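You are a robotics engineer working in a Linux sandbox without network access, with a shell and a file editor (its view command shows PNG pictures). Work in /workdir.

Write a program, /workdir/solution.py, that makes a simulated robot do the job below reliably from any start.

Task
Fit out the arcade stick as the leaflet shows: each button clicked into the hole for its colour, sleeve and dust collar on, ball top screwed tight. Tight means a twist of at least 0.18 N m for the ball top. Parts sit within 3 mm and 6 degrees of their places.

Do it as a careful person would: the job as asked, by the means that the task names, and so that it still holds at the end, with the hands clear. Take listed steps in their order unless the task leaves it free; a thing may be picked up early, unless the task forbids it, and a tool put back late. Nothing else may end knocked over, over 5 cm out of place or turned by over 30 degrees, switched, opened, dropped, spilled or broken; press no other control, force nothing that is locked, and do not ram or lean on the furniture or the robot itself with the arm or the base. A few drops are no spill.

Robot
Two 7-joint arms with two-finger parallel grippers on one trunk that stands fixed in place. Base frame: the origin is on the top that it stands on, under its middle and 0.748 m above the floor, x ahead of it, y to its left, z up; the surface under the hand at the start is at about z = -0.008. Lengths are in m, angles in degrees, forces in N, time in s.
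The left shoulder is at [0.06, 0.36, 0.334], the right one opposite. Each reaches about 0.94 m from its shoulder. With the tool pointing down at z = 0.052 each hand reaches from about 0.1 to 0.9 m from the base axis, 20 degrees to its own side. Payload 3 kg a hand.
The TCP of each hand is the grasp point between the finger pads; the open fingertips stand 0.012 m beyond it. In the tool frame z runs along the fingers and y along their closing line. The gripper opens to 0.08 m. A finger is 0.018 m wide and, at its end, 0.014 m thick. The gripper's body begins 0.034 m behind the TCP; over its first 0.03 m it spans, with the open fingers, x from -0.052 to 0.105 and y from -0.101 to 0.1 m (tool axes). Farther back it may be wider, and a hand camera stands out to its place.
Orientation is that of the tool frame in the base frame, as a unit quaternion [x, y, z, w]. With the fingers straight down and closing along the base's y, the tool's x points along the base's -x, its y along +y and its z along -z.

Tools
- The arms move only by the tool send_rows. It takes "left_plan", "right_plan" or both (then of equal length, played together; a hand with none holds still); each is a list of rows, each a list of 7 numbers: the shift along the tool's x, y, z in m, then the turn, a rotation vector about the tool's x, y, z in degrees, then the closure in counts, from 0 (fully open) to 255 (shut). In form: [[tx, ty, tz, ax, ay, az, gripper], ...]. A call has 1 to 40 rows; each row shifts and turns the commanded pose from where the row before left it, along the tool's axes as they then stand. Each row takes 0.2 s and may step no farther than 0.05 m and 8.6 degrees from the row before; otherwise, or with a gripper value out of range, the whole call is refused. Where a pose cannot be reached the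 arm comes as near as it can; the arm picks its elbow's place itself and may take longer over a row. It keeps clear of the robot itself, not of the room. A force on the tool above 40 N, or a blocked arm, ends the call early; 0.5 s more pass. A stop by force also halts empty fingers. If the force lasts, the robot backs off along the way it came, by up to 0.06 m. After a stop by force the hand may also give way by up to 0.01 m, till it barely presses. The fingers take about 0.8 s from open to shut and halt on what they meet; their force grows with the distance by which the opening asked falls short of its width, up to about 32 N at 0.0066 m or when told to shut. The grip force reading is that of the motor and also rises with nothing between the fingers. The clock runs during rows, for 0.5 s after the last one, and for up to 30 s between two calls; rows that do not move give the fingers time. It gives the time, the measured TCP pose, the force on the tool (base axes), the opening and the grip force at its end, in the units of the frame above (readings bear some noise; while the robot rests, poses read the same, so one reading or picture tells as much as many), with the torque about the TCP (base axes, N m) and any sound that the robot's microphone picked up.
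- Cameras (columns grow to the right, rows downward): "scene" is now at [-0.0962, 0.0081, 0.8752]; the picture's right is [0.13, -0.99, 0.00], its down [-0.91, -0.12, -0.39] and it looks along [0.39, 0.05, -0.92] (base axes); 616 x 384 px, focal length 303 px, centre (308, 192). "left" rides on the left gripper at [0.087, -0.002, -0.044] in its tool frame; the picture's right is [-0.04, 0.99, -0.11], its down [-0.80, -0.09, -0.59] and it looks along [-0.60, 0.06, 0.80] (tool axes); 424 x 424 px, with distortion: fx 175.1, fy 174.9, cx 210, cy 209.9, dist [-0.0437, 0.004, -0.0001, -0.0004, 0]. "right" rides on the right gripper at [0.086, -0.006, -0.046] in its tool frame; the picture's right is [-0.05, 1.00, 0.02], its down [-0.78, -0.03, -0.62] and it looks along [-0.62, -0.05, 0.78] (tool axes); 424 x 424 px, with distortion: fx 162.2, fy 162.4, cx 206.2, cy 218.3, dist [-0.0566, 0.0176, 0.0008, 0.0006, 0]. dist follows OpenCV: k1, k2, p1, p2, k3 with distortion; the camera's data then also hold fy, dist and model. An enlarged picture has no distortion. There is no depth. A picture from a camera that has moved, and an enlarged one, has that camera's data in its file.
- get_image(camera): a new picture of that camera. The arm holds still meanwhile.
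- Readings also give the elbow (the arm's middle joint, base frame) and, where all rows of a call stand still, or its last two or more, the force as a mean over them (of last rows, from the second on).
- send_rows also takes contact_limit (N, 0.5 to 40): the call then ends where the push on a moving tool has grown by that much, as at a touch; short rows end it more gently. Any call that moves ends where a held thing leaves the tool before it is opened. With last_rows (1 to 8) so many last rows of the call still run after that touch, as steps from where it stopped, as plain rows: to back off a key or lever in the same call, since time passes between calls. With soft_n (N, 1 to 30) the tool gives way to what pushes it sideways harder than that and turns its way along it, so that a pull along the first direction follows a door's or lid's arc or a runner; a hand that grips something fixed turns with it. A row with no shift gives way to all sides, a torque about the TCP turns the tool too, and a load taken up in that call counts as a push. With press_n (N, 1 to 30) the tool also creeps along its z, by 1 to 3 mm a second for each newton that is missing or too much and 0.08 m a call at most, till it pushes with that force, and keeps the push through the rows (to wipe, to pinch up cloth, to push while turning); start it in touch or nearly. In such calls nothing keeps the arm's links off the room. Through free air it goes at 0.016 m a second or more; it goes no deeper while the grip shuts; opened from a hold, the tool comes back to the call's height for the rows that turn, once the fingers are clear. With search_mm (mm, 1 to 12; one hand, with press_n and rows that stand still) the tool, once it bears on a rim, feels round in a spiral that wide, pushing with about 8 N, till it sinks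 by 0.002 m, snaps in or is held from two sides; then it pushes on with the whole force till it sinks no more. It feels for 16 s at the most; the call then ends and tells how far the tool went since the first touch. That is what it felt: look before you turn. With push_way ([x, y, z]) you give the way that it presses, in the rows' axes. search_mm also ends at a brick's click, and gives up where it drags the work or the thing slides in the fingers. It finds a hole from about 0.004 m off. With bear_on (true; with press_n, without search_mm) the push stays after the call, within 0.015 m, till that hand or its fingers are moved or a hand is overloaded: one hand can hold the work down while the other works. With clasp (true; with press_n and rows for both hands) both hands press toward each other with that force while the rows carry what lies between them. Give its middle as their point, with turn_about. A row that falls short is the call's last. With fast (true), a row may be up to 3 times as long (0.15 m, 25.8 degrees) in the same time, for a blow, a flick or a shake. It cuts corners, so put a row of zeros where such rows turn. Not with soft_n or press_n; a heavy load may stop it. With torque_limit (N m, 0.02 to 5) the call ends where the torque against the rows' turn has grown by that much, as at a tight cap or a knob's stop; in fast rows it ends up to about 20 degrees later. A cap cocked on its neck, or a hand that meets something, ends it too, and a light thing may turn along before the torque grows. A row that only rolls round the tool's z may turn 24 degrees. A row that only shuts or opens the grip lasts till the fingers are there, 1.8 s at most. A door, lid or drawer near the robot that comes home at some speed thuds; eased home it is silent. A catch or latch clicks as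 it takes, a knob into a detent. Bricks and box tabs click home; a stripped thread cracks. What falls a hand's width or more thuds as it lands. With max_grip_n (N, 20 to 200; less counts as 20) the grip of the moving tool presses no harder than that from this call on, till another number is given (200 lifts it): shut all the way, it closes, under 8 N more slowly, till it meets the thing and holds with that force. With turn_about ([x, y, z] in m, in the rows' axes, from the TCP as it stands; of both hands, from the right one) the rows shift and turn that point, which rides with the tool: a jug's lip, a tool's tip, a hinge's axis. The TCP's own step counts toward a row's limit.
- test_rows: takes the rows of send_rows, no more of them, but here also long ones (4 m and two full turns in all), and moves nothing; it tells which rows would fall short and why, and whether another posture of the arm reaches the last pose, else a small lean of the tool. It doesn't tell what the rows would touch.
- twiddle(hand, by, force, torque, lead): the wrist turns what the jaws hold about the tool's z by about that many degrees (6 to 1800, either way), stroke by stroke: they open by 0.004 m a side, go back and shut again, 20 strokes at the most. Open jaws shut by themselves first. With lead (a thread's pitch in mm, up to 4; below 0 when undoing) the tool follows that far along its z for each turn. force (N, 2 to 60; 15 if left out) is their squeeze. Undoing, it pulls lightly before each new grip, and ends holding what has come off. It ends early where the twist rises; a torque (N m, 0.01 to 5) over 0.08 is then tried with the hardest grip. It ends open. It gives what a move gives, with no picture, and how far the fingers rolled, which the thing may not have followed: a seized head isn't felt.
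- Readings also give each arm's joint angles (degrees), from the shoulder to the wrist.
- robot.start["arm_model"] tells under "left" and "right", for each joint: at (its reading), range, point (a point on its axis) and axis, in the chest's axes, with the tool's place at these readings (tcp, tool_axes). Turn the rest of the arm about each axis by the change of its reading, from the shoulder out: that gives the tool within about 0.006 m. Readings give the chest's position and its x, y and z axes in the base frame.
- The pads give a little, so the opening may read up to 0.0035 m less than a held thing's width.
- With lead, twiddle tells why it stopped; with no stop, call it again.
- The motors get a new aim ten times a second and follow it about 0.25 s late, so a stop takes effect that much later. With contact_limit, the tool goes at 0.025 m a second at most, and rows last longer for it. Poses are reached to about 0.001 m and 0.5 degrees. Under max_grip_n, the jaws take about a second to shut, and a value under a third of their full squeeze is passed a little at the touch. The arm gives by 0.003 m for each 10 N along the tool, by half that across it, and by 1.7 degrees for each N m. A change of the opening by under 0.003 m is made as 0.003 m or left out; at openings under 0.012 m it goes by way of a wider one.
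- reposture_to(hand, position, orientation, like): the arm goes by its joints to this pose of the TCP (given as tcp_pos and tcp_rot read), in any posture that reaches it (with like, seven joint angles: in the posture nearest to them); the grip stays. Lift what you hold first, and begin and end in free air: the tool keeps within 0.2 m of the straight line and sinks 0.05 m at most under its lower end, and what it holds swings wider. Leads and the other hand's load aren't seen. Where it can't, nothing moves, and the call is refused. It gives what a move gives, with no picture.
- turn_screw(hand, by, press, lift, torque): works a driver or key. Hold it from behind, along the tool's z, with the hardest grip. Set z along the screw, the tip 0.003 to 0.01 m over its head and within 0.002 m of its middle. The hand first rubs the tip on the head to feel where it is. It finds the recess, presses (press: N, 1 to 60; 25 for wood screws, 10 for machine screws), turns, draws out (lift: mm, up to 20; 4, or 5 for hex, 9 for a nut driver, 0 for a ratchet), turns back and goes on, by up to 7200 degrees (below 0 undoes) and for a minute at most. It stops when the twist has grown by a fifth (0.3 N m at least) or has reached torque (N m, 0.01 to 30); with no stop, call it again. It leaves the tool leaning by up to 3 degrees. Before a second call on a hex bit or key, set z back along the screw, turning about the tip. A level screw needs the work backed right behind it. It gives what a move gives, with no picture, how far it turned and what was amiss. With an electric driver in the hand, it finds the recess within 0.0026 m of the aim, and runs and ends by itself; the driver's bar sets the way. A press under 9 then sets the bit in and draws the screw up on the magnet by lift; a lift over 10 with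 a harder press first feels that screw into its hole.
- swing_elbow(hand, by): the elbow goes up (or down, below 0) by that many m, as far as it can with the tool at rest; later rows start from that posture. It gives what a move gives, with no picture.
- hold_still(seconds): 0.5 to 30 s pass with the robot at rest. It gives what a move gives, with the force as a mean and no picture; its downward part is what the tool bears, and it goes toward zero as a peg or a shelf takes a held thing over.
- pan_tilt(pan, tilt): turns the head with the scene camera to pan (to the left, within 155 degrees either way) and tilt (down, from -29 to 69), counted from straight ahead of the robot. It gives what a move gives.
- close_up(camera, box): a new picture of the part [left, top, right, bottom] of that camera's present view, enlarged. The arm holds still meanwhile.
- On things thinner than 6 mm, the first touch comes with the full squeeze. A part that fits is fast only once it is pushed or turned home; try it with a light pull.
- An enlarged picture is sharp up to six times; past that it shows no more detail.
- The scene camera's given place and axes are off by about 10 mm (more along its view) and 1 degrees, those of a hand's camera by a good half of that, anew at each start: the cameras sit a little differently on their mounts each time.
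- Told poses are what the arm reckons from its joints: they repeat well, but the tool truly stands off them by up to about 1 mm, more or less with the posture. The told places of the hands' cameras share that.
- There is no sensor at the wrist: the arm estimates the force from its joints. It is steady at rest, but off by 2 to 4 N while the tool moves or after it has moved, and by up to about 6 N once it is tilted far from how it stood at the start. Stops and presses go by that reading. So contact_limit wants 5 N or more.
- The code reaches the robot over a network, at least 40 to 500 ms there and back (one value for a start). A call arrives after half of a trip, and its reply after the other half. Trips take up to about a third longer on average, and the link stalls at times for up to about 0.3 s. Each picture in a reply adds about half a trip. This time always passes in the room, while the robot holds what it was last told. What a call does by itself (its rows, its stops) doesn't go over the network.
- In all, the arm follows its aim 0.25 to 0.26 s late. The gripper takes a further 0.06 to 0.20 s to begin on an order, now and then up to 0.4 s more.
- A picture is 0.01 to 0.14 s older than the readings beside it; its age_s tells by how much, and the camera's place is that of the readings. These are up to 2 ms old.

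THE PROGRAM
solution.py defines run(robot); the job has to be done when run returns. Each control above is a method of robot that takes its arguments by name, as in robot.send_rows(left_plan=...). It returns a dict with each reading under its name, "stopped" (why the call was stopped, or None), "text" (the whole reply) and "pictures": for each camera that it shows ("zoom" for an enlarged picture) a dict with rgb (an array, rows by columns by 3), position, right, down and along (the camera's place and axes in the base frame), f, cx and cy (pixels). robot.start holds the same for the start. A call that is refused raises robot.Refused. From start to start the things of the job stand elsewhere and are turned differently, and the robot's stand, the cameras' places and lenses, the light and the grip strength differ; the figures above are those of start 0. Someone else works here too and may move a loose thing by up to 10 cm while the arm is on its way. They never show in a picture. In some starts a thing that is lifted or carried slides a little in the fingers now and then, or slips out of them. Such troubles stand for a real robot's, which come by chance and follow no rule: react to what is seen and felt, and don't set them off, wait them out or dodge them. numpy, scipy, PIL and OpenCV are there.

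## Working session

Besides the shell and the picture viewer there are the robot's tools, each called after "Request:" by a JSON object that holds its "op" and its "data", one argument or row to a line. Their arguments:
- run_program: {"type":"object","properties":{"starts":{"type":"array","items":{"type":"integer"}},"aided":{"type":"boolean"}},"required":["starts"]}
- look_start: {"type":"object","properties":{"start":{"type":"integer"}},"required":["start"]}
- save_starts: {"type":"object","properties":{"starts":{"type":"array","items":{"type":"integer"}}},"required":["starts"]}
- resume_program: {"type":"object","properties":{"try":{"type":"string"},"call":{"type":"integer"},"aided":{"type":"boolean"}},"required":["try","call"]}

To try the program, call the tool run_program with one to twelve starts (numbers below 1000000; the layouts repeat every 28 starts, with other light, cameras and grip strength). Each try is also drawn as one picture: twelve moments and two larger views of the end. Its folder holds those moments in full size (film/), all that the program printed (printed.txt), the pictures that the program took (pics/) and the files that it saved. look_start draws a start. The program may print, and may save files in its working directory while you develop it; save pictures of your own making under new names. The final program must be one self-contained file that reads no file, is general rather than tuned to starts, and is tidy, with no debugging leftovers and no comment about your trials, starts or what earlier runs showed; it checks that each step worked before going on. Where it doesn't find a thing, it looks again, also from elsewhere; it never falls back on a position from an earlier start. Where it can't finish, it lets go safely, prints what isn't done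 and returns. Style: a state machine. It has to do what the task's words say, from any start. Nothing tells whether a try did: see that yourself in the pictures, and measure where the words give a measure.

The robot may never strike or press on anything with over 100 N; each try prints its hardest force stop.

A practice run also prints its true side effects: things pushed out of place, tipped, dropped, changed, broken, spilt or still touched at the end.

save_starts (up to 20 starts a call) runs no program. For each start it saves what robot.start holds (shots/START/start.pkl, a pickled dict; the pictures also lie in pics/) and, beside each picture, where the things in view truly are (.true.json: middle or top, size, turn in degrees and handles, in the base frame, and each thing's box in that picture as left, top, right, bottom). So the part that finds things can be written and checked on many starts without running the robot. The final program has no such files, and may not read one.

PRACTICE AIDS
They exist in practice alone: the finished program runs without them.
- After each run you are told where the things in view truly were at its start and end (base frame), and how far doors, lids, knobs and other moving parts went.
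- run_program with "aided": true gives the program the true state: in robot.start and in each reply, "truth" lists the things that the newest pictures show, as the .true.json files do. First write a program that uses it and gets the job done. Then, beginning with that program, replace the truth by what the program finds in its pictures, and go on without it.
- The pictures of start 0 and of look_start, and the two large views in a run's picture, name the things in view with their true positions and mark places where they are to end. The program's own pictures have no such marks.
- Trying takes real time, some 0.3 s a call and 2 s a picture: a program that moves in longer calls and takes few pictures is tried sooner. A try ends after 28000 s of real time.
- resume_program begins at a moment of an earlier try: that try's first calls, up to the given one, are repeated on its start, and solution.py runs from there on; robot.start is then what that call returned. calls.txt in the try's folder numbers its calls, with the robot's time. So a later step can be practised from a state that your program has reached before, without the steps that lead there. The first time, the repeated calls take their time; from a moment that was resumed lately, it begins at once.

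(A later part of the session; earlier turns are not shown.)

```bash
cd /workdir/dev && cat src/50_fit.py src/55_find.py src/58_calibrate.py
```

```text
# ---------------------------------------------------------------- fitting outlines

QUARTER_TURN = np.array([[0.0, -1.0], [1.0, 0.0]])


def likeness(rgb, look):
    """How much colours resemble a look; it drops by 1 or more across a clear border."""
    rgb = np.asarray(rgb, np.float32)
    if look not in HUES:
        return np.log(rgb.max(-1) + 4) * (2.5 if look == "light" else -2.5)
    angles = np.radians(HUES[look] - np.array([0, 120, 240], np.float32))
    along, across = rgb @ np.cos(angles), rgb @ np.sin(angles)
    return 4 * np.maximum(along - 0.8 * np.abs(across), 0) / (rgb.max(-1) + 8)


def hull(pixels):
    """Indices of the convex hull and the outward normals of its sides."""
    index = cv2.convexHull(pixels.astype(np.float32), returnPoints=False)[:, 0]
    return index, unit(np.roll(pixels[index], -1, 0) - pixels[index]) @ QUARTER_TURN


def inside(pixels, cloud, border):
    if np.any(pixels.min(0) > cloud.max(0) + border) or np.any(pixels.max(0) < cloud.min(0) - border):
        return np.zeros(len(pixels), bool)
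    index, normals = hull(cloud)
    return np.all(pixels @ normals.T - dot(cloud[index], normals) < border, axis=1)


def outline(view, body, hiders):
    """Visible points of a body's outline as (points, normals, look), and their share of the whole."""
    pieces, marks = body.pieces(), body.marks(view.origin)
    clouds = [view.project(points) for points, _ in pieces + marks]
    hiders = [view.project(points) for points in hiders]
    runs, whole = [], 0
    for number, ((points, look), cloud) in enumerate(zip(pieces + marks, clouds)):
        index, normals = hull(cloud)
        corners = points[index]
        sides = np.roll(corners, -1, 0) - corners
        ends = np.cumsum(norm(sides))
        at = np.linspace(0, ends[-1], int(150 * np.sqrt(ends[-1])), endpoint=False)
        side = np.searchsorted(ends, at, "right")
        spots = corners[side] + sides[side] - unit(sides[side]) * (ends[side] - at)[:, None]
        pixels, keep = view.project(spots), np.ones(len(spots), bool)
        for other in clouds[:len(pieces)]:
            if number < len(pieces) and other is not cloud:
                keep &= ~inside(pixels, other, 0.5)
        whole += keep.sum()
        keep &= view.holds(pixels, 4)
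        for other in hiders:
            keep &= ~inside(pixels, other, 3)
        if keep.any():
            runs.append((spots[keep], normals[side][keep], look))
    return runs, sum(len(run[0]) for run in runs) / whole


def edge_peaks(view, points, normals, look, steps):
    """Along each normal, the strength of every edge that suits the look, and its offset in pixels."""
    steps = np.arange(steps[0] - 3, steps[-1] + 3.1, 0.5)
    lines = view.project(points)[:, None] + normals[:, None] * steps[:, None]
    along = normals[:, None] @ QUARTER_TURN * 0.0009 / np.median(view.pixel_size(points))
    profile = np.mean([sample(view.smooth, lines + s * along) for s in np.linspace(-1, 1, 7)], 0)
    slope = norm(profile[:, 6:-4] - profile[:, 4:-6])
    before, here, after = slope[:, :-2], slope[:, 1:-1], slope[:, 2:]
    strength = here * ((here > before) & (here >= after) & (here > 1.2 + 0.025 * profile[:, 6:-6].max(-1)))
    if look != "rim":
        like = likeness(profile, look)
        strength *= np.clip(like[:, 1:-11] - like[:, 11:-1] + 0.3, 0, 1)
    strength /= strength.max(1, keepdims=True) + 1e-6
    if look == "hole":
        strength = (strength > 0.45) * (np.cumsum(strength[:, ::-1] > 0.45, 1)[:, ::-1] == 1) * 1.0
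    bend = np.minimum(before - 2 * here + after, -1e-6)
    return strength, steps[6:-6] + np.clip(0.25 * (before - after) / bend, -0.25, 0.25)


def best_shift(strength, normals, span, blur):
    """The shift in the picture that lays the most of an outline on edges."""
    support = cv2.dilate(np.sqrt(strength), np.ones((1, 2 * int(blur) + 1), np.uint8))
    support = cv2.GaussianBlur(support, (0, 1), blur)
    grid = np.linspace(-span, span, 2 * int(span / blur) + 1)
    shifts = np.stack(np.meshgrid(grid, grid), -1).reshape(-1, 2)
    shifts = shifts[norm(shifts) <= span]
    votes = np.take_along_axis(support, np.rint(2 * (normals @ shifts.T + span)).astype(int), 1).mean(0)
    return shifts[np.argmax(votes - 0.03 * norm(shifts) / span)]


def fit(view, body, slack, reaches, hiders=(), frame=np.eye(3)):
    """A copy of the body moved onto its outline in the view, scored by the share of it that is matched.

    slack tells how far it may be off: three shifts (m) and three turns (degrees) in the frame's axes.
    """
    start, body = body, copy.copy(body)
    slack = np.array([*slack[:3], *np.radians(slack[3:])])
    moved = np.zeros(6)
    for reach in reaches:
        runs, share = outline(view, body, hiders)
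        if share < 0.15:
            body.score = 0.0
            break
        points, normals = (np.concatenate([run[i] for run in runs]) for i in (0, 1))
        size = view.pixel_size(points)
        noise, span = 0.00015 + 0.5 * size, np.ceil(reach / np.median(size)) + 1
        strength, offsets = map(np.concatenate, zip(*[edge_peaks(view, *run, (-span, span)) for run in runs]))
        expected = normals @ best_shift(strength, normals, span, max(1.0, np.median(noise / size)))
        nearness = np.exp(-2 * ((offsets - expected[:, None]) / min(span, 0.003 / np.median(size))) ** 2)
        pick = np.arange(len(points)), np.argmax(strength * nearness, 1)
        edge, found = view.project(points) + normals * offsets[pick][:, None], strength[pick] > 0
        planes = unit(np.cross(view.ray(edge), view.ray(edge + normals @ QUARTER_TURN)))
        gap = dot(planes, points - view.origin)
        J = np.hstack([planes @ frame, np.cross(points - body.position, planes) @ frame]) * slack
        miss = (offsets[pick] - expected) * size
        for width in np.geomspace(min(reach, 0.002), 0.0003, 5):
            weight = found / (1 + (miss / np.maximum(width, noise)) ** 2) ** 2 / (1.5 * noise) ** 2
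            step = -np.linalg.solve(J.T * weight @ J + np.eye(6), J.T * weight @ gap + moved)
            miss = gap + J @ step
        moved += step
        body.position = start.position + frame @ (moved * slack)[:3]
        body.axes = Rotation.from_rotvec(frame @ (moved * slack)[3:]).as_matrix() @ start.axes
        body.score = np.mean(found & (np.abs(miss) < 2 * noise)) * min(1.0, share / body.least_share)
    return body
# ---------------------------------------------------------------- finding things

WORK_AREA = np.array([(-0.12, -0.48), (0.85, 0.85)])
FARTHEST = 0.71
SURE = 0.7
CASE_SLACK = (0.003, 0.003, 0.0001, 0, 0, 0.5)

CARD_LEAN = 30.0
CARD_HEIGHT = 0.718
CARD_BALL = (0.2941, 0.1537)
CARD_BUTTONS = [(0.3576, 0.1682), (0.3866, 0.1783), (0.4162, 0.1782), (0.4443, 0.17),
                (0.3539, 0.1365), (0.3829, 0.1467), (0.4125, 0.1466), (0.4409, 0.1382)]


def around(point, radius):
    return np.array([point[:2] - radius, point[:2] + radius])


class Map:
    """A view laid onto a level, one millimetre to the pixel."""

    def __init__(self, view, level, area=WORK_AREA):
        self.view, self.level, self.corner = view, level, area[0]
        x, y = np.meshgrid(*[np.arange(low, high, 0.001) for low, high in area.T])
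        pixels = view.project(np.stack([x, y, np.full_like(x, level)], -1))
        self.seen = view.holds(pixels)
        self.rgb = sample(view.smooth, pixels)

    def pixels(self, points):
        return (points[..., :2] - self.corner) * 1000

    def points(self, pixels):
        return np.concatenate([self.corner + pixels / 1000, np.full_like(pixels[..., :1], self.level, float)], -1)

    def blobs(self, look, smallest, largest):
        """Middles of the patches of one look whose area is that of a disc between two diameters (mm)."""
        if look == "dark":
            grey = self.rgb.max(-1) + 4
            around = cv2.morphologyEx(grey, cv2.MORPH_CLOSE, np.ones((largest, largest), np.uint8))
            masks = [grey < share * around for share in (0.3, 0.5, 0.75)]
        else:
            like = likeness(self.rgb, look)
            masks = [like > least for least in (1.5, 2.0, 1.1)]
        middles = []
        for mask in masks:
            mask = cv2.morphologyEx((mask & self.seen).astype(np.uint8), cv2.MORPH_OPEN, np.ones((3, 3), np.uint8))
            _, _, stats, centres = cv2.connectedComponentsWithStats(mask)
            for (_, _, width, height, area), centre in zip(stats[1:], centres[1:]):
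                compact = max(width, height) < 3 * np.sqrt(area)
                fresh = all(norm(centre - other) > 5 for other in middles)
                if smallest < np.sqrt(area * 4 / np.pi) < largest and compact and fresh:
                    middles.append(centre)
        return self.points(np.reshape(middles, (-1, 2)))


def find_case(top, fitted, hiders=()):
    """The case, from the pattern of its holes and of the buttons in them; None if it isn't seen."""
    spots = np.concatenate([top.blobs(look, 22, 42) for look in {"dark", *fitted.values()}]) @ [1, 1j, 0]
    holes, cases = HOLES @ [1, 1j, 0], []
    for (a, b), index in itertools.product(itertools.permutations(spots, 2), range(4)):
        turn = (b - a) / (holes[index + 4] - holes[index])
        if not 0.8 < abs(turn) < 1.25:
            continue
        line = turn, a - turn * holes[index]
        for tolerance in (0.009, 0.006):
            misses = np.abs(np.polyval(line, holes)[:, None] - spots)
            hit = misses.min(1) < tolerance
            if hit.sum() >= 4:
                line = np.polyfit(holes[hit], spots[misses.argmin(1)[hit]], 1)
        case = Case(np.array([line[1].real, line[1].imag, top.level]), spin(UP, np.angle(line[0])), abs(line[0]))
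        case.fitted = fitted
        if hit.sum() >= 4 and all(norm(case.position - other.position) > 0.004 for _, other in cases):
            cases.append((hit.sum() - 100 * misses.min(1)[hit].mean(), case))
    cases = [fit(top.view, case, (0.01, 0.01, 0.01, 1, 1, 3), (0.004, 0.003, 0.002, 0.001), hiders)
             for _, case in sorted(cases, key=lambda pair: -pair[0])[:3]]
    return max((case for case in cases if case.score > 0.4), key=lambda case: case.score, default=None)


def find_leaflet(top):
    """The colours of the holes in the leaflet's view from above, and the card's foot, axes and width."""
    discs = [(middle, colour) for colour in COLOURS for middle in top.blobs(colour, 6, 15)]
    pattern = np.array([CARD_BALL, *CARD_BUTTONS])

    def card(x):
        axes = spin(UP, x[2]) @ spin([0, 1, 0], np.radians(CARD_LEAN))
        return np.array([x[0], x[1], top.level]), axes, x[3]

    def printed(x):
        foot, axes, width = card(x)
        return top.view.on_level(top.view.project(foot + width * pattern @ [-axes[:, 1], axes[:, 2]]), top.level)

    for ball in top.blobs("purple", 6, 15):
        near = [disc for disc in discs if norm(disc[0] - ball - (0, -0.045, 0)) < 0.042]
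        if len(near) < 8:
            continue
        middles = np.array([middle for middle, _ in near])
        x = least_squares(lambda x: np.ravel([printed(x)[0] - ball, printed(x)[1:].mean(0) - middles.mean(0)]),
                          [ball[0] - 0.07, ball[1] + 0.1, 0, 0.4]).x
        match = norm(printed(x)[1:, None] - middles).argmin(1)
        best = least_squares(lambda x: np.ravel(printed(x) - [ball, *middles[match]]), x)
        if len(set(match)) == 8 and np.abs(best.fun).max() < 0.0025:
            return [near[index][1] for index in match], card(best.x)
    return None


def find_wall(top, card):
    """A point and the heading of the top's left edge, the line beyond the leaflet where it turns darker."""
    foot, axes, width = card
    corner = foot + axes[:, 1] * width / 2
    shade = np.log(cv2.blur(top.rgb, (9, 3)) + 4)
    step = shade[:-4] - shade[4:]
    sharp = np.clip(step.mean(-1) - cv2.blur(step.mean(-1), (1, 15)), -0.04, 0.04) * top.seen[4:]
    x, offsets = np.linspace(-0.02, 0.7, 120), np.arange(0.44, 0.84, 0.002)
    lines = []
    for slope in np.arange(-0.2, 0.2, 0.008):
        y = offsets[:, None] + slope * (x - 0.35)
        votes = sample(sharp, top.pixels(np.stack([np.broadcast_to(x, y.shape), y], -1))).mean(1)
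        votes[offsets + slope * (corner[0] - 0.35) < corner[1]] = -1
        lines.append((votes.max(), offsets[votes.argmax()], slope))
    _, offset, slope = max(lines)
    return np.array([0.35, offset, top.level]), np.arctan(slope)


def find_other_mat(top):
    """Outline (points in the base's x, y) of the green mat that another job lies on, or None."""
    rgb = cv2.blur(top.rgb, (5, 5))
    rgb /= np.percentile(rgb[top.seen][::50], 85, axis=0)
    green = (rgb @ (-1.15, 1, 0) > 0) & (rgb @ (-0.2, 1.2, -1) > 0) & top.seen
    green = cv2.morphologyEx(green.astype(np.uint8), cv2.MORPH_OPEN, np.ones((5, 5), np.uint8))
    patches = cv2.findContours(green, cv2.RETR_EXTERNAL, cv2.CHAIN_APPROX_SIMPLE)[0]
    patches = [patch for patch in patches if cv2.contourArea(patch) > 5000]
    return top.points(cv2.convexHull(np.concatenate(patches))[:, 0])[:, :2] if patches else None


def resting(kind, scale, view, pixel, level, tilt=0.0, heading=0.0):
    """A part that rests on a level and shows at a pixel."""
    part = Part(kind, scale, np.zeros(3), spin(UP, np.radians(heading)) @ spin([0, 1, 0], np.radians(tilt)))
    part.position = view.on_level(pixel, level + part.depth())
    return part


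def recognise(kind, scale, view, pixel, level, hiders):
    """The way of resting on a level that explains the patch at a pixel best."""
    def attempt(tilt, heading):
        part = resting(kind, scale, view, pixel, level, tilt, heading)
        part = fit(view, part, (0.01, 0.01, 0.0005, 0, 0, 30), (0.01, 0.003, 0.001), hiders)
        part.score -= 0.1 * (tilt > 0) + 0.5 * (not true_to_colour(view, part))
        return part

    found = [attempt(0, 0)]
    if found[0].score < 0.8:
        found += [attempt(tilt, heading) for tilt in found[0].shape.rests
                  for heading in range(0, 360, 45 if tilt < 180 else 360)]
    return max(found, key=lambda part: part.score)


def true_to_colour(view, part):
    """Whether a dark part's place shows no strong colour."""
    rgb = sample(view.smooth, view.project(part.position + circle(0.7 * part.radius))[None])[0]
    return part.look != "dark" or np.median(np.ptp(rgb, axis=1) / (rgb.max(1) + 20)) < 0.3


def find_parts(view, room, area=WORK_AREA, hiders=(), expected=None):
    """Loose parts on the top and on the case, the surest first."""
    case, plate = room.case, room.case.position[2]
    top, parts = Map(view, room.table + 0.012, area), []
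    for kind in [kind for kind, count in room.wanted.items() if count]:
        shape, look = KINDS[kind]
        middles = list(top.blobs(look, int(1100 * shape.radius), int(2400 * shape.radius) + 22))
        for middle in middles + ([expected.position] if expected and expected.kind == kind else []):
            pixel = view.project(middle)
            on_plate = view.on_level(pixel, plate + (0.004 if shape is BUTTON else 0))
            gaps = norm(case.place([*HOLES, SHAFT]) - on_plate)
            ways = []
            if not case.covers(on_plate, -0.012) and room.in_sight(view.origin, middle + 0.01 * UP):
                ways.append((room.table, [*hiders, case.rim()]))
            if case.covers(view.on_level(pixel, plate + shape.height / 2)) and gaps.min() > 0.008:
                ways.append((plate, hiders))
            if shape is BUTTON and gaps[:-1].min() < 0.015 and gaps.argmin() not in case.fitted:
                ways.append((plate - case.scale * BUTTON_BODY + UNCLICKED, [*hiders]))
            parts += [recognise(kind, case.scale, view, pixel, *way) for way in ways]
    for part in parts:
        part.score -= 0.3 * room.foreign(part.position)
    return surest([part for part in parts if part.score > 0.58], room.wanted)


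def surest(parts, wanted, trust=lambda part: part.score):
    """The best of the parts that don't overlap, no more of each kind than there are."""
    kept = []
    for part in sorted(parts, key=trust, reverse=True):
        apart = all(norm((part.position - other.position)[:2]) > 0.85 * (part.radius + other.radius) for other in kept)
        if apart and sum(other.kind == part.kind for other in kept) < wanted[part.kind]:
            kept.append(part)
    return kept
def adjust(sightings, case):
    """Fixes for the cameras' mounts and the true case, from the case as it was fitted in several views.

    sightings are (camera's name, view, case in that view).
    """
    cameras = sorted({name for name, _, _ in sightings})
    marks = np.array([*HOLES, SHAFT])
    pixels = [view.project(seen.place(marks)) for _, view, seen in sightings]

    def unpack(x):
        found = Case(x[:3], spin(UP, x[3]), x[4])
        found.fitted = case.fitted
        return dict(zip(cameras, x[5:].reshape(-1, 6))), found

    def misses(x):
        fixes, found = unpack(x)
        terms = [fix / np.repeat([0.008, 0.015], 3) for fix in fixes.values()]
        for (name, view, _), seen in zip(sightings, pixels):
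            view, points = View(view.picture, fixes[name]), found.place(marks)
            terms.append(((view.project(points) - seen) * view.pixel_size(points)[:, None] / 0.0005)[view.holds(seen)])
        return np.concatenate([np.ravel(term) for term in terms])

    guess = [*case.position, np.arctan2(case.axes[1, 0], case.axes[0, 0]), case.scale, *np.zeros(6 * len(cameras))]
    best = least_squares(misses, least_squares(misses, guess).x, loss="soft_l1")
    return *unpack(best.x), 0.0005 * np.sqrt(np.mean(best.fun ** 2))
```

```bash
cd /workdir/dev && cat src/60_room.py src/65_arm.py
```

```text
# ---------------------------------------------------------------- the room

SELF_DISTANCE = 0.01


def box(low, high, origin=np.zeros(3), axes=np.eye(3), corner=0.0, pad=0.0):
    """A solid between two corners in a frame, its upright edges rounded and its faces padded."""
    low, high = np.array(low, float), np.array(high, float)
    return np.concatenate([origin + axes @ (low + high) / 2, axes.ravel(), (high - low) / 2, [corner, pad]])


def post(foot, radius, height, axes=np.eye(3), pad=0.0):
    return box((-radius, -radius, 0), (radius, radius, height), foot, axes, radius, pad)


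def distances(points, solids):
    """Signed distances (..., solids) from points to solids."""
    solids = np.array(solids, np.float32)
    axes, half, corner = solids[:, 3:12].reshape(-1, 3, 3), solids[:, 12:15], solids[:, 15]
    flat = np.reshape(points, (-1, 3)).astype(np.float32)
    x, y, z = (np.abs(flat @ axes[..., i].T - dot(solids[:, :3], axes[..., i])) - half[:, i] for i in range(3))

    def beyond(a, b):
        return np.sqrt(np.maximum(a, 0) ** 2 + np.maximum(b, 0) ** 2) + np.minimum(np.maximum(a, b), 0)

    gaps = beyond(beyond(x + corner, y + corner) - corner, z) - solids[:, 16]
    return gaps.reshape(*np.shape(points)[:-1], len(solids))


def trunk(shoulders):
    """The robot's mast and the pedestals of its arms."""
    solids = [post(-0.02 * UP, 0.055, 0.07), box((-0.03, -0.03, 0.05), (0.075, 0.03, 0.12)),
              post(0.1 * UP, 0.022, 0.9, spin([0, 1, 0], -0.22))]
    for shoulder in shoulders:
        foot = shoulder * (1, 1, 0)
        solids += [box((-0.155, -0.092, -0.02), (0.075, 0.092, 0.025), foot, corner=0.05),
                   box((-0.14, -0.072, 0), (0.07, 0.072, 0.11), foot, corner=0.065),
                   post(foot, 0.058, 0.2, pad=SELF_DISTANCE)]
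    return solids


class Room:
    """What is known of the things round the robot; doubt is how far their places may be off."""

    def __init__(self, shoulders):
        self.trunk = trunk(shoulders)
        self.case = self.card = self.wall = self.other_mat = None
        self.parts = []
        self.on_shaft = []
        self.wanted = {kind: 2 if shape is BUTTON else 1 for kind, (shape, _) in KINDS.items()}
        self.doubt = 0.03

    @property
    def table(self):
        return self.case.position[2] - self.case.scale * CASE_HEIGHT

    def support(self, point):
        return self.case.position[2] if self.case.covers(point) else self.table

    def foreign(self, point):
        """Whether a point lies well within the other job's mat."""
        if self.other_mat is None:
            return False
        return cv2.pointPolygonTest(self.other_mat.astype(np.float32), point[:2].tolist(), True) > 0.015

    def seat(self, kind, hole=None):
        """A part as it is to end."""
        if hole is None:
            foot = SHAFT + UP * (SHAFT_SHOULDER if KINDS[kind][0] is BALL else 0)
        else:
            foot = HOLES[hole] - BUTTON_BODY * UP
        return Part(kind, self.case.scale, self.case.place(foot + UP * KINDS[kind][0].height / 2))

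    def furniture(self):
        """The trunk, the walls, the leaflet and the other job, which gets the more room the farther in."""
        (foot, axes, width), (edge, heading) = self.card, self.wall
        square = spin(UP, heading)
        solids = [box((-1, 0, -1), (1, 1, 2), edge, square, pad=0.012 + self.doubt),
                  box((FARTHEST, -2, -1), (2, 2, 2)),
                  box((0, -width / 2, -0.02), (0.12, width / 2, CARD_HEIGHT * width), foot, axes, pad=0.006 + self.doubt)]
        if self.other_mat is not None:
            corner = square @ [*(self.other_mat @ square[:2, :2]).max(0), self.table]
            solids += [box((-0.3, -1, -0.1), (0, -inset, height), corner, square)
                       for inset, height in ((0.025, 0.005), (0.09, 0.025), (0.16, 0.1))]
            solids.append(box((-0.04, -1, -0.1), (0.3, -0.14, 0.3), corner, square, pad=self.doubt))
        return self.trunk + solids

    def work(self, without=None):
        """The top, the case with what is on it, and the loose parts."""
        case, k, pad = self.case, self.case.scale, self.doubt
        half = k * CASE_HALF
        solids = [box((-2, -2, -1), (2, 2, self.table), pad=pad),
                  box((*-half, -0.1), (*half, 0), case.position, case.axes, k * CASE_CORNER, pad),
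                  post(case.place(SHAFT), k * SHAFT_RADIUS, k * SHAFT_HEIGHT, pad=pad)]
        for hole in case.fitted:
            solids += [post(case.place(HOLES[hole]), k * radius, k * (height - BUTTON_BODY))
                       for radius, height in BUTTON.rings[[4, 7]]]
        for part in self.parts + [self.seat(kind) for kind in self.on_shaft]:
            if part is not without:
                solids.append(post(part.foot, part.radius, part.height, part.axes, 0.002 + pad))
        return solids

    def in_sight(self, eye, points, more=()):
        """Whether neither the furniture nor more solids stand between an eye and the points."""
        shares = np.linspace(0, 1, 48)[:-1] ** 2 * 0.85
        along = points[..., None, :] + (eye - points)[..., None, :] * shares[:, None]
        return distances(along, [*self.furniture(), *more]).min((-1, -2)) > 0
# ---------------------------------------------------------------- the robot

FULL_OPENING = 0.08
FINGERTIP = 0.012
FINGER_HALF_WIDTH = 0.009


class Setback(Exception):
    """A step didn't go as planned."""


class Refusal(Setback):
    """The robot wouldn't do a call, and nothing has moved."""


def fill(low, high, radius):
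    """Spheres (x, y, z, radius) that fill a box."""
    lines = [np.linspace(a + radius, b - radius, 1 + int(np.ceil((b - a - 2 * radius) / (1.6 * radius))))
             for a, b in zip(low, high)]
    return np.array([(*centre, radius) for centre in itertools.product(*lines)])


PALM = np.concatenate([fill((-0.032, -0.104, -0.062), (0.032, 0.104, -0.031), 0.0155),
                       fill((-0.032, -0.104, -0.105), (0.032, 0.104, -0.041), 0.032),
                       fill((-0.054, -0.022, -0.1), (-0.01, 0.022, -0.034), 0.022),
                       fill((0.025, -0.026, -0.085), (0.11, 0.026, -0.027), 0.016)])
FINGER = np.concatenate([fill((-0.009, 0, -0.008), (0.009, 0.014, FINGERTIP), 0.004),
                         fill((-0.011, 0.003, -0.04), (0.011, 0.028, -0.008), 0.011)])


def hand_spheres(opening):
    """Spheres that cover the gripper and its camera, in the tool frame."""
    finger = FINGER + (0, opening / 2, 0, 0)
    return np.concatenate([PALM, finger, finger * (1, -1, 1, 1)])


class Rig:
    """The robot with its latest readings and its scene camera."""

    def __init__(self, robot):
        self.robot, self.readings = robot, robot.start
        self.arms = [Arm(self, "left"), Arm(self, "right")]
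        self.scene_fix = np.zeros(6)
        self.heard_snap = False

    def act(self, tool, **arguments):
        try:
            self.readings = getattr(self.robot, tool)(**arguments)
        except self.robot.Refused as refusal:
            raise Refusal(f"{tool} was refused: {refusal}") from None
        self.heard_snap |= any(line.startswith("heard") and "snap" in line for line in self.readings["text"].splitlines())
        return self.readings

    def close_up(self, camera, low, high):
        return self.robot.close_up(camera=camera, box=[float(v) for v in (*low, *high)])["pictures"]["zoom"]

    def overview(self, tiles=3):
        """A sharp view of the work area from the scene camera."""
        whole = View(self.robot.get_image(camera="scene")["pictures"]["scene"])
        (near, right), (far, left) = WORK_AREA
        corners = whole.project(np.array([(near, 0, 0), (0.1, left, 0), (0.1, right, 0), (far + 0.1, 0, 0)]))
        low, high = np.maximum(corners.min(0), 1), np.minimum(corners.max(0), whole.size - 1)
        size = whole.size * min(0.98, np.max((high - low) / whole.size))
        low = np.clip((low + high - size) / 2, 2, whole.size - size - 2)
        cells = [low + size * cell / tiles for cell in itertools.product(range(tiles), repeat=2)]
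        return View(stitch([self.close_up("scene", cell - 1, cell + size / tiles + 1) for cell in cells]), self.scene_fix)


class Arm:
    """One arm with its gripper and camera.

    aim is the pose that it was last told; held is the part in its fingers, in the tool frame.
    """

    def __init__(self, rig, name):
        self.rig, self.name = rig, name
        self.chain = Chain(rig.readings, name)
        self.lens = rig.readings["pictures"][name]
        self.mount = {key: self.lens[key] @ self.rotation for key in ("right", "down", "along")}
        self.eye = (self.lens["position"] - self.position) @ self.rotation
        self.fix = np.zeros(6)
        self.aim = self.position, self.rotation
        self.asked_opening = FULL_OPENING
        self.held = None
        self.refused = np.empty((0, 7))

    def reading(self, what):
        return np.array(self.rig.readings[f"{self.name}_{what}"])

    @property
    def position(self):
        return self.reading("tcp_pos")

    @property
    def rotation(self):
        return Rotation.from_quat(self.reading("tcp_rot")).as_matrix()

    @property
    def joints(self):
        return self.reading("joint angles")

    @property
    def opening(self):
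        return float(self.reading("opening"))

    def carried(self):
        return self.held.moved(self.position, self.rotation)

    def hold(self, part):
        self.held = part.moved(-self.position @ self.rotation, self.rotation.T)

    def camera_at(self, position, rotation):
        told = {key: rotation @ axis for key, axis in self.mount.items()}
        return View(dict(self.lens, position=position + rotation @ self.eye, **told), self.fix)

    def look(self, point, radius):
        """A close-up from the hand camera of what lies within a radius of a point."""
        whole = self.camera_at(self.position, self.rotation)
        pixels = whole.project(point + radius * np.concatenate([circle(1), [UP / 2, -UP / 2]]))
        low, high = np.clip([pixels.min(0), pixels.max(0)], 0, whole.size)
        size = whole.size * np.clip(np.max((high - low) / whole.size), 1 / 6, 0.95)
        low = np.clip((low + high - size) / 2, 1, whole.size - size - 1)
        return View(self.rig.close_up(self.name, low, low + size), self.fix)

    def fingers(self):
        """Corners of the blocks of the gripper that the hand camera can't see through."""
        gap, blocks = self.opening / 2, [((-0.03, 0.03), (-0.102, 0.102), (-0.04, -0.034))]
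        for side in (-1, 1):
            blocks += [((-0.009, 0.009), (side * gap, side * (gap + 0.014)), (-0.007, FINGERTIP)),
                       ((-0.01, 0.01), (side * (gap + 0.009), side * (gap + 0.026)), (-0.034, -0.007))]
        return [self.position + np.array(list(itertools.product(*block))) @ self.rotation.T for block in blocks]

    def solids(self, joints):
        """The arm in a posture, as an obstacle."""
        position, rotation, centres = self.chain.forward(joints)
        links = [post(centre, 0, 0, pad=radius + SELF_DISTANCE) for centre, radius in zip(centres, self.chain.ball_radius)]
        links.append(post(self.chain.shoulder - 0.15 * UP, 0.058, 0.18, pad=SELF_DISTANCE))
        return links + [box((-0.055, -0.105, -0.1), (0.11, 0.105, 0.015), position, rotation, pad=SELF_DISTANCE)]

    def line(self, position, rotation, step):
        """Poses on a straight way from the present aim."""
        start, axes = self.aim
        turn = np.zeros(3) if rotation is None else Rotation.from_matrix(axes.T @ rotation).as_rotvec()
        count = int(np.clip(np.ceil(max(norm(position - start) / step, np.degrees(norm(turn)) / 6)), 1, 40))
        return [(start + share * (position - start), axes @ Rotation.from_rotvec(share * turn).as_matrix())
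                for share in np.linspace(0, 1, count + 1)[1:]]

    def arc(self, pivot, degrees, step, sink=0.0):
        """Poses of a clockwise turn about the upright line through a pivot."""
        start, axes = self.aim
        shares = np.linspace(0, 1, 2 + int(abs(degrees) / step))[1:]
        return [(pivot + turn @ (start - pivot) - share * sink * UP, turn @ axes)
                for share, turn in zip(shares, spin(UP, -np.radians(degrees) * shares))]

    def plan(self, poses):
        """The rows that lead from the present aim through poses; the robot takes shifts to 0.1 mm."""
        (start, axes), rows = self.aim, []
        for position, rotation in poses:
            shift = np.round((position - start) @ axes, 4)
            turn = Rotation.from_matrix(axes.T @ rotation).as_rotvec(degrees=True)
            rows.append([*shift.tolist(), *turn.tolist(), float(255 * (1 - self.asked_opening / FULL_OPENING))])
            start, axes = start + axes @ shift, rotation
        return {f"{self.name}_plan": rows}

    def play(self, poses, **options):
        """Goes through poses; returns why that was stopped, if it was."""
        stopped = self.rig.act("send_rows", **self.plan(poses), **options)["stopped"]
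        self.aim = (self.position, self.rotation) if stopped or "press_n" in options else poses[-1]
        return stopped

    def can_reach(self, position, rotation):
        return "fall short" not in self.rig.robot.test_rows(**self.plan(self.line(position, rotation, 0.02)))["text"]

    def move(self, position, rotation=None, step=0.02, **options):
        """Goes straight to a pose."""
        for _ in range(3):
            stopped = self.play(self.line(position, rotation, step), **options)
            if stopped:
                raise Setback(stopped)
            if norm(position - self.position) < 0.002:
                return
            self.aim = self.position, self.rotation
        raise Setback("the arm fell short of its aim")

    def rise(self, level):
        """Goes straight up to a level, also out of a touch."""
        for _ in range(3):
            goal = np.array([*self.aim[0][:2], max(level, self.position[2])])
            if not self.play(self.line(goal, None, 0.01)):
                return
        raise Setback("the hand can't be raised")

    def feel(self, position, step=0.0012):
        """Creeps towards a point; returns whether a touch stopped it."""
        start, axes = self.aim
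        stopped = self.play(self.line(position, None, step), contact_limit=6)
        if stopped and "as was asked" not in stopped:
            raise Setback(stopped)
        if stopped:
            way = unit(position - start)
            self.aim = start + way * dot(self.position - start, way), axes
        return bool(stopped)

    def set_opening(self, opening):
        self.asked_opening = min(opening, FULL_OPENING)
        self.play([self.aim] * 2)

    def reposture(self, joints):
        position, rotation, _ = self.chain.forward(joints)
        stopped = self.rig.act("reposture_to", hand=self.name, position=position.tolist(), like=joints.tolist(),
                               orientation=Rotation.from_matrix(rotation).as_quat().tolist())["stopped"]
        arrived = not stopped and norm(position - self.position) < 0.002
        self.aim = (position, rotation) if arrived else (self.position, self.rotation)
        if stopped:
            raise Setback(stopped)

    def parking(self):
        """The posture in which the arm is high up and out of the scene camera's way, its elbow off the wall."""
        postures = self.chain.postures(np.array([0.45, 0.28 * self.chain.side, 0.55]), FINGERS_DOWN, 1.0)
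        elbows = self.chain.forward(postures)[2][:, self.chain.ball_link == 3][:, 1]
        return postures[np.argmin(norm(elbows - (0, 0.32 * self.chain.side, 0.7)) + np.abs(postures[:, 2]) / 5000)]
```

```bash
cd /workdir/dev && cat src/70_plan.py src/75_grips.py
```

```text
# ---------------------------------------------------------------- planning

Stance = namedtuple("Stance", "cost arm pitch rotation low high joints")
LEVERS = np.array([0.7, 0.7, 0.5, 0.5, 0.25, 0.25, 0.12])


def stance_cost(stance):
    return stance.cost


class Planner:
    """Clear poses and ways for one arm among the solids of the room, as they stand now."""

    def __init__(self, arm, room, opening, without=None):
        self.arm, self.chain, self.room = arm, arm.chain, room
        other = next(other for other in arm.rig.arms if other is not arm)
        self.solids = room.furniture() + room.work(without) + other.solids(other.parking())
        self.hand = hand_spheres(opening)
        self.loaded = self.hand
        if arm.held:
            self.loaded = np.vstack([self.hand, [*arm.held.position, np.hypot(arm.held.radius, arm.held.height / 2)]])

    def hand_gaps(self, spheres, position, rotation):
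        """Gaps (..., solids) between the hand and each solid."""
        centres = position[..., None, :] + spheres[:, :3] @ rotation.swapaxes(-1, -2)
        return (distances(centres, self.solids) - spheres[:, 3:]).min(-2)

    def arm_gaps(self, joints):
        """Gaps of the links to each solid, of wrist and hand to the own upper arm, and to refused postures."""
        position, rotation, centres = self.chain.forward(joints)
        link, radius = self.chain.ball_link, self.chain.ball_radius
        to_room = (distances(centres[:, link > 1], self.solids) - radius[link > 1, None]).min(1)
        palm = position[:, None] + np.array([(0, -0.07, -0.065), (0, 0.07, -0.065), (0.075, 0, -0.055)]) @ rotation.swapaxes(1, 2)
        outer, reach = np.hstack([centres[:, link > 3], palm]), np.r_[radius[link > 3], [0.04] * 3]
        to_self = norm(outer[:, :, None] - centres[:, None, link < 3]) - reach[:, None] - radius[link < 3]
        to_refused = np.radians(np.abs(joints[:, None] - self.arm.refused)) @ LEVERS - 0.08
        return np.column_stack([to_room, to_self.min((1, 2)), to_refused])

    def strain(self, joints):
        """Cost of postures for nearness to joint ends and solids; infinite where too near."""
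        margin, gap = self.chain.margin(joints), self.arm_gaps(joints).min(1)
        cost = 2 * np.exp(-margin / 12).sum(1) + 4 * np.exp(-gap / 0.02) + np.maximum(joints[:, 3] - 155, 0) / 5
        cost += 0.4 * norm(joints[:, [2, 4]] / 90) ** 2
        return np.where((margin.min(1) > 3) & (gap > 0.008), cost, np.inf)

    def stance(self, pitch, rotation, low, high, cost=0.0):
        """The best posture for going straight down from high to low and back, or None."""
        gaps = self.hand_gaps(self.hand, np.linspace(low, high, 6), rotation).min(0)
        if gaps.min() < 0.0015:
            return None
        lower = self.chain.postures(low, rotation, 6.0)
        strain = self.strain(lower) if len(lower) else np.empty(0)
        best = [index for index in np.argsort(strain)[:8] if np.isfinite(strain[index])]
        if not best:
            return None
        upper, miss = self.chain.follow(lower[best], high, rotation, 3)
        total = (strain[best] + self.strain(upper)) / 2 + (np.abs(upper - lower[best]).max(1) / 30) ** 4
        total += np.abs(upper - self.arm.joints) @ LEVERS / 300 + np.where(miss < 0.001, 0, np.inf)
        if not np.isfinite(total.min()):
            return None
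        cost += total.min() + 3 * np.exp(-gaps / 0.006).sum()
        return Stance(cost, self.arm, pitch, rotation, low, high, upper[total.argmin()])

    def gaps(self, joints):
        """All gaps (postures, ...) of the arm, the hand and what it holds."""
        return np.hstack([self.arm_gaps(joints), self.hand_gaps(self.loaded, *self.chain.forward(joints)[:2])])

    def is_clear(self, joints):
        """Whether a run of postures keeps its distance from each thing, or at least what its ends have."""
        gaps = self.gaps(joints)
        return np.all(gaps > np.minimum(0.012, gaps[[0, -1]].min(0) - 0.003))

    def slide(self, joints, poses):
        """The postures along straight moves through poses, or None if the way isn't clear."""
        run = [joints]
        for position, rotation in poses:
            start, axes, _ = self.chain.forward(run[-1])
            turn = Rotation.from_matrix(axes.T @ rotation).as_rotvec()
            for share in np.linspace(0, 1, 2 + int(max(norm(position - start) / 0.012, norm(turn) / 0.1)))[1:]:
                joints, miss = self.chain.follow(run[-1], start + share * (position - start),
                                                 axes @ Rotation.from_rotvec(share * turn).as_matrix(), 1)
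                if miss > 0.001 or self.chain.margin(joints).min() < 3 or np.abs(joints - run[-1]).max() > 10:
                    return None
                run.append(joints)
        return np.array(run) if self.is_clear(np.array(run)) else None

    def free_turn(self, pivot, most):
        """How many of so many degrees the hand can turn, clockwise about the upright line through a pivot."""
        run, angles = [self.arm.joints], np.linspace(0, most, 2 + int(abs(most) / 6))
        position, rotation, _ = self.chain.forward(run[0])
        for turn in spin(UP, -np.radians(angles[1:])):
            run.append(self.chain.follow(run[-1], pivot + turn @ (position - pivot), turn @ rotation, 1)[0])
        run = np.array(run)
        gap = np.hstack([self.arm_gaps(run), self.hand_gaps(self.hand, *self.chain.forward(run)[:2])]).min(1)
        margin = self.chain.margin(run).min(1)
        free = (gap > min(0.01, gap[0] - 0.001)) & (margin > min(8, margin[0] - 1))
        free[1:] &= np.abs(np.diff(run, axis=0)).max(1) < 12
        return angles[np.cumprod(free).sum() - 1]

    def route(self, start, goal):
        """Postures that lead clear from start to goal, each a short way from the one before."""
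        def between(a, b, step):
            return np.linspace(a, b, 2 + int(np.radians(np.abs(b - a)) @ LEVERS / step))

        nodes = [start, goal, self.arm.parking()]
        for joints, rise in itertools.product((start, goal), (0.04, 0.12, 0.22)):
            position, rotation, _ = self.chain.forward(joints)
            nodes.append(self.chain.follow(joints, position + rise * UP, rotation)[0])
        dice = np.random.default_rng(0)
        mixes = dice.dirichlet(np.full(len(nodes), 0.25), 300) @ nodes
        extra = np.concatenate([nodes[2:], mixes + dice.normal(size=mixes.shape) * dice.uniform(0, 30, (300, 1))])
        extra = extra[self.chain.margin(extra).min(1) > 5]
        gaps = self.gaps(np.concatenate([nodes[:2], extra]))
        roomy = np.all(gaps[2:] > np.minimum(0.025, gaps[:2].min(0) + 0.005), axis=1)
        nodes = np.concatenate([nodes[:2], extra[roomy]])
        lengths = norm((nodes[:, None] - nodes) * LEVERS) + 10
        checked = set()
        for _ in range(300):
            _, previous = dijkstra(lengths, indices=1, return_predecessors=True)
            way = [0]
            while way[-1] > 1 or way[-1] == 0:
                way.append(previous[way[-1]])
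            if way[-1] != 1:
                break
            for a, b in zip(way, way[1:]):
                if (a, b) not in checked and not self.is_clear(between(nodes[a], nodes[b], 0.02)):
                    lengths[a, b] = lengths[b, a] = np.inf
                    lengths[max(a, b)] *= 1.1 if max(a, b) > 1 else 1
                    break
                checked.add((a, b))
            else:
                return [joints for a, b in zip(way, way[1:]) for joints in between(nodes[a], nodes[b], 1.0)[1:]]
        raise Refusal("no clear way was found for the arm")

    def viewpoint(self, point, yaw, pitch, distance, slant):
        """A posture, as near as can be to the one asked, from which the hand camera sees a point.

        slant is the angle between the fingers and the line of sight.
        """
        changes = itertools.product(range(-150, 181, 30), (0, -15, 15, -30, -45), (0, 0.06, 0.14, 0.26, 0.4))
        for turn, lean, back in sorted(changes, key=lambda c: abs(c[0]) / 60 + abs(c[1]) / 10 + c[2] / 0.05):
            rotation = tool_down(yaw + turn, pitch + lean)
            eye = point - rotation @ spin([0, 1, 0], -np.radians(slant)) @ UP * (distance + back)
            position = eye - rotation @ self.arm.eye
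            if self.hand_gaps(self.hand, position, rotation).min() > 0.015 and self.room.in_sight(eye, point, self.room.work()[1:2]):
                stance = self.stance(0, rotation, position, position)
                if stance and stance.cost < 5:
                    return stance.joints
        return None
# ---------------------------------------------------------------- ways to take and to place

CARRY_HEIGHT = 0.055
PITCH_TIERS = [(0,), (-10, 10), (-20, 20), (-15, 15, -25, 30), (40, -30)]
RIGHTING_PITCHES = (55, 50, 45, 35, -25, -20, -10)


def lowest_tip(rotation):
    """The lowest edge of the fingertips, from the TCP."""
    lean = rotation[2, 0]
    return rotation @ (-np.sign(lean) * FINGER_HALF_WIDTH * (abs(lean) > 0.05), 0, FINGERTIP)


def upright_pitch(held):
    """The pitch of the hand at which a held part stands upright."""
    return np.degrees(np.arctan2(held.axis[0], -held.axis[2]))


def grip_point(part, rotation, room):
    """Where the TCP goes to take a part."""
    rise = part.scale * part.shape.grip_height - part.height / 2
    if part.tilt > 30:
        rise = min(rise, 0.0065) if part.tilt < 135 else -0.003
    point = part.position + part.axis * rise
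    floor = room.support(part.position) + (0.0045 if part.shape is COLLAR else 0.0025)
    return np.array([*point[:2], max(point[2], floor - lowest_tip(rotation)[2])])


def release_point(held, seat, rotation, room):
    """Where the TCP is when a held part is as far into its seat as the fingers can take it."""
    point = seat.position - rotation @ held.position
    if held.shape is BALL:
        return point + UP * held.scale * THREAD_LENGTH
    floor = room.case.position[2] + (0.0058 if held.shape is BUTTON else 0.003)
    return np.array([*point[:2], max(point[2] + 0.001, floor - lowest_tip(rotation)[2])])


def entry_height(seat, room):
    """The height at which a part's foot first meets its seat."""
    return room.case.position[2] + (0 if seat.shape is BUTTON else seat.scale * SHAFT_HEIGHT)


def approach_opening(part):
    width = part.scale * part.shape.width if part.tilt < 135 else 2 * part.radius
    return width + 0.014


def release_opening(part):
    return part.scale * part.shape.width + 0.007


def stances(planner, pitches, aim, hover, yaws=range(0, 360, 15), watched=None):
    """Stances at aim(rotation), the best first; the camera should see the watched point from above them."""
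    found, room = [], planner.room
    for pitch, yaw in itertools.product(pitches, yaws):
        rotation = tool_down(yaw, pitch)
        low = aim(rotation)
        high = np.array([*low[:2], max(hover, low[2] + 0.025)])
        stance = planner.stance(pitch, rotation, low, high, (pitch / 20) ** 2)
        if stance and watched is not None:
            seen = room.in_sight(high + rotation @ planner.arm.eye, watched + circle(0.012, 6), room.work()[1:2])
            stance = stance._replace(cost=stance.cost + 6 * (1 - seen.mean()))
        found += [stance] if stance else []
    return sorted(found, key=stance_cost)


def taking_stances(arm, room, part, pitches):
    planner = Planner(arm, room, approach_opening(part), without=part)
    heading = np.degrees(np.arctan2(part.axis[1], part.axis[0]))
    yaws = (heading, heading + 180) if 10 < part.tilt < 170 else range(0, 360, 15)
    watched = np.array([*part.position[:2], room.support(part.position) + 0.007])
    return stances(planner, pitches, lambda rotation: grip_point(part, rotation, room),
                   room.case.position[2] + CARRY_HEIGHT, yaws, watched)


def seating_stances(arm, room, held, seat):
    planner = Planner(arm, room, release_opening(held))
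    pitch = upright_pitch(held)
    hover = entry_height(seat, room) + 0.028 - (tool_down(0, pitch) @ held.foot)[2]
    return stances(planner, [pitch], lambda rotation: release_point(held, seat, rotation, room), hover, range(0, 360, 10))


def as_held(part, stance):
    return part.moved(-stance.low @ stance.rotation, stance.rotation.T)


def plan_fetch(arms, room, part, seat):
    """Stances to take a part from, the best first, and whether it can go from them straight to its seat."""
    direct, indirect = [], []
    for pitches in PITCH_TIERS if part.tilt < 30 else [RIGHTING_PITCHES]:
        for arm, pitch in itertools.product(arms, pitches):
            takes = taking_stances(arm, room, part, [pitch])
            if part.tilt > 10:
                indirect += [take._replace(cost=0.1 * take.cost + righting_left(as_held(part, take))) for take in takes]
            elif takes:
                seats = seating_stances(arm, room, as_held(part, takes[0]), seat)
                direct += [take._replace(cost=take.cost + seats[0].cost) for take in takes if seats]
                indirect += takes
        if any(stance.cost < 8 for stance in direct):
            break
    return sorted(direct or indirect, key=stance_cost), bool(direct)


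def righting_left(held):
    """By how many degrees the hand's easy pitches fall short of standing a held part up."""
    return max(0.0, abs(wrap(upright_pitch(held) - 12)) - 25)


def free_spots(room, near):
    """Places on the top with room all round them, the nearest first."""
    x, y = np.meshgrid(np.arange(0.1, 0.6, 0.04), np.arange(-0.3, 0.6, 0.04))
    spots = np.stack([x.ravel(), y.ravel(), np.full(x.size, room.table)], 1)
    gaps = distances(spots, room.furniture() + room.work()[1:]).min(1)
    order = np.argsort(norm(spots - near) - 3 * np.minimum(gaps, 0.09))
    return spots[order][gaps[order] > 0.045]
```

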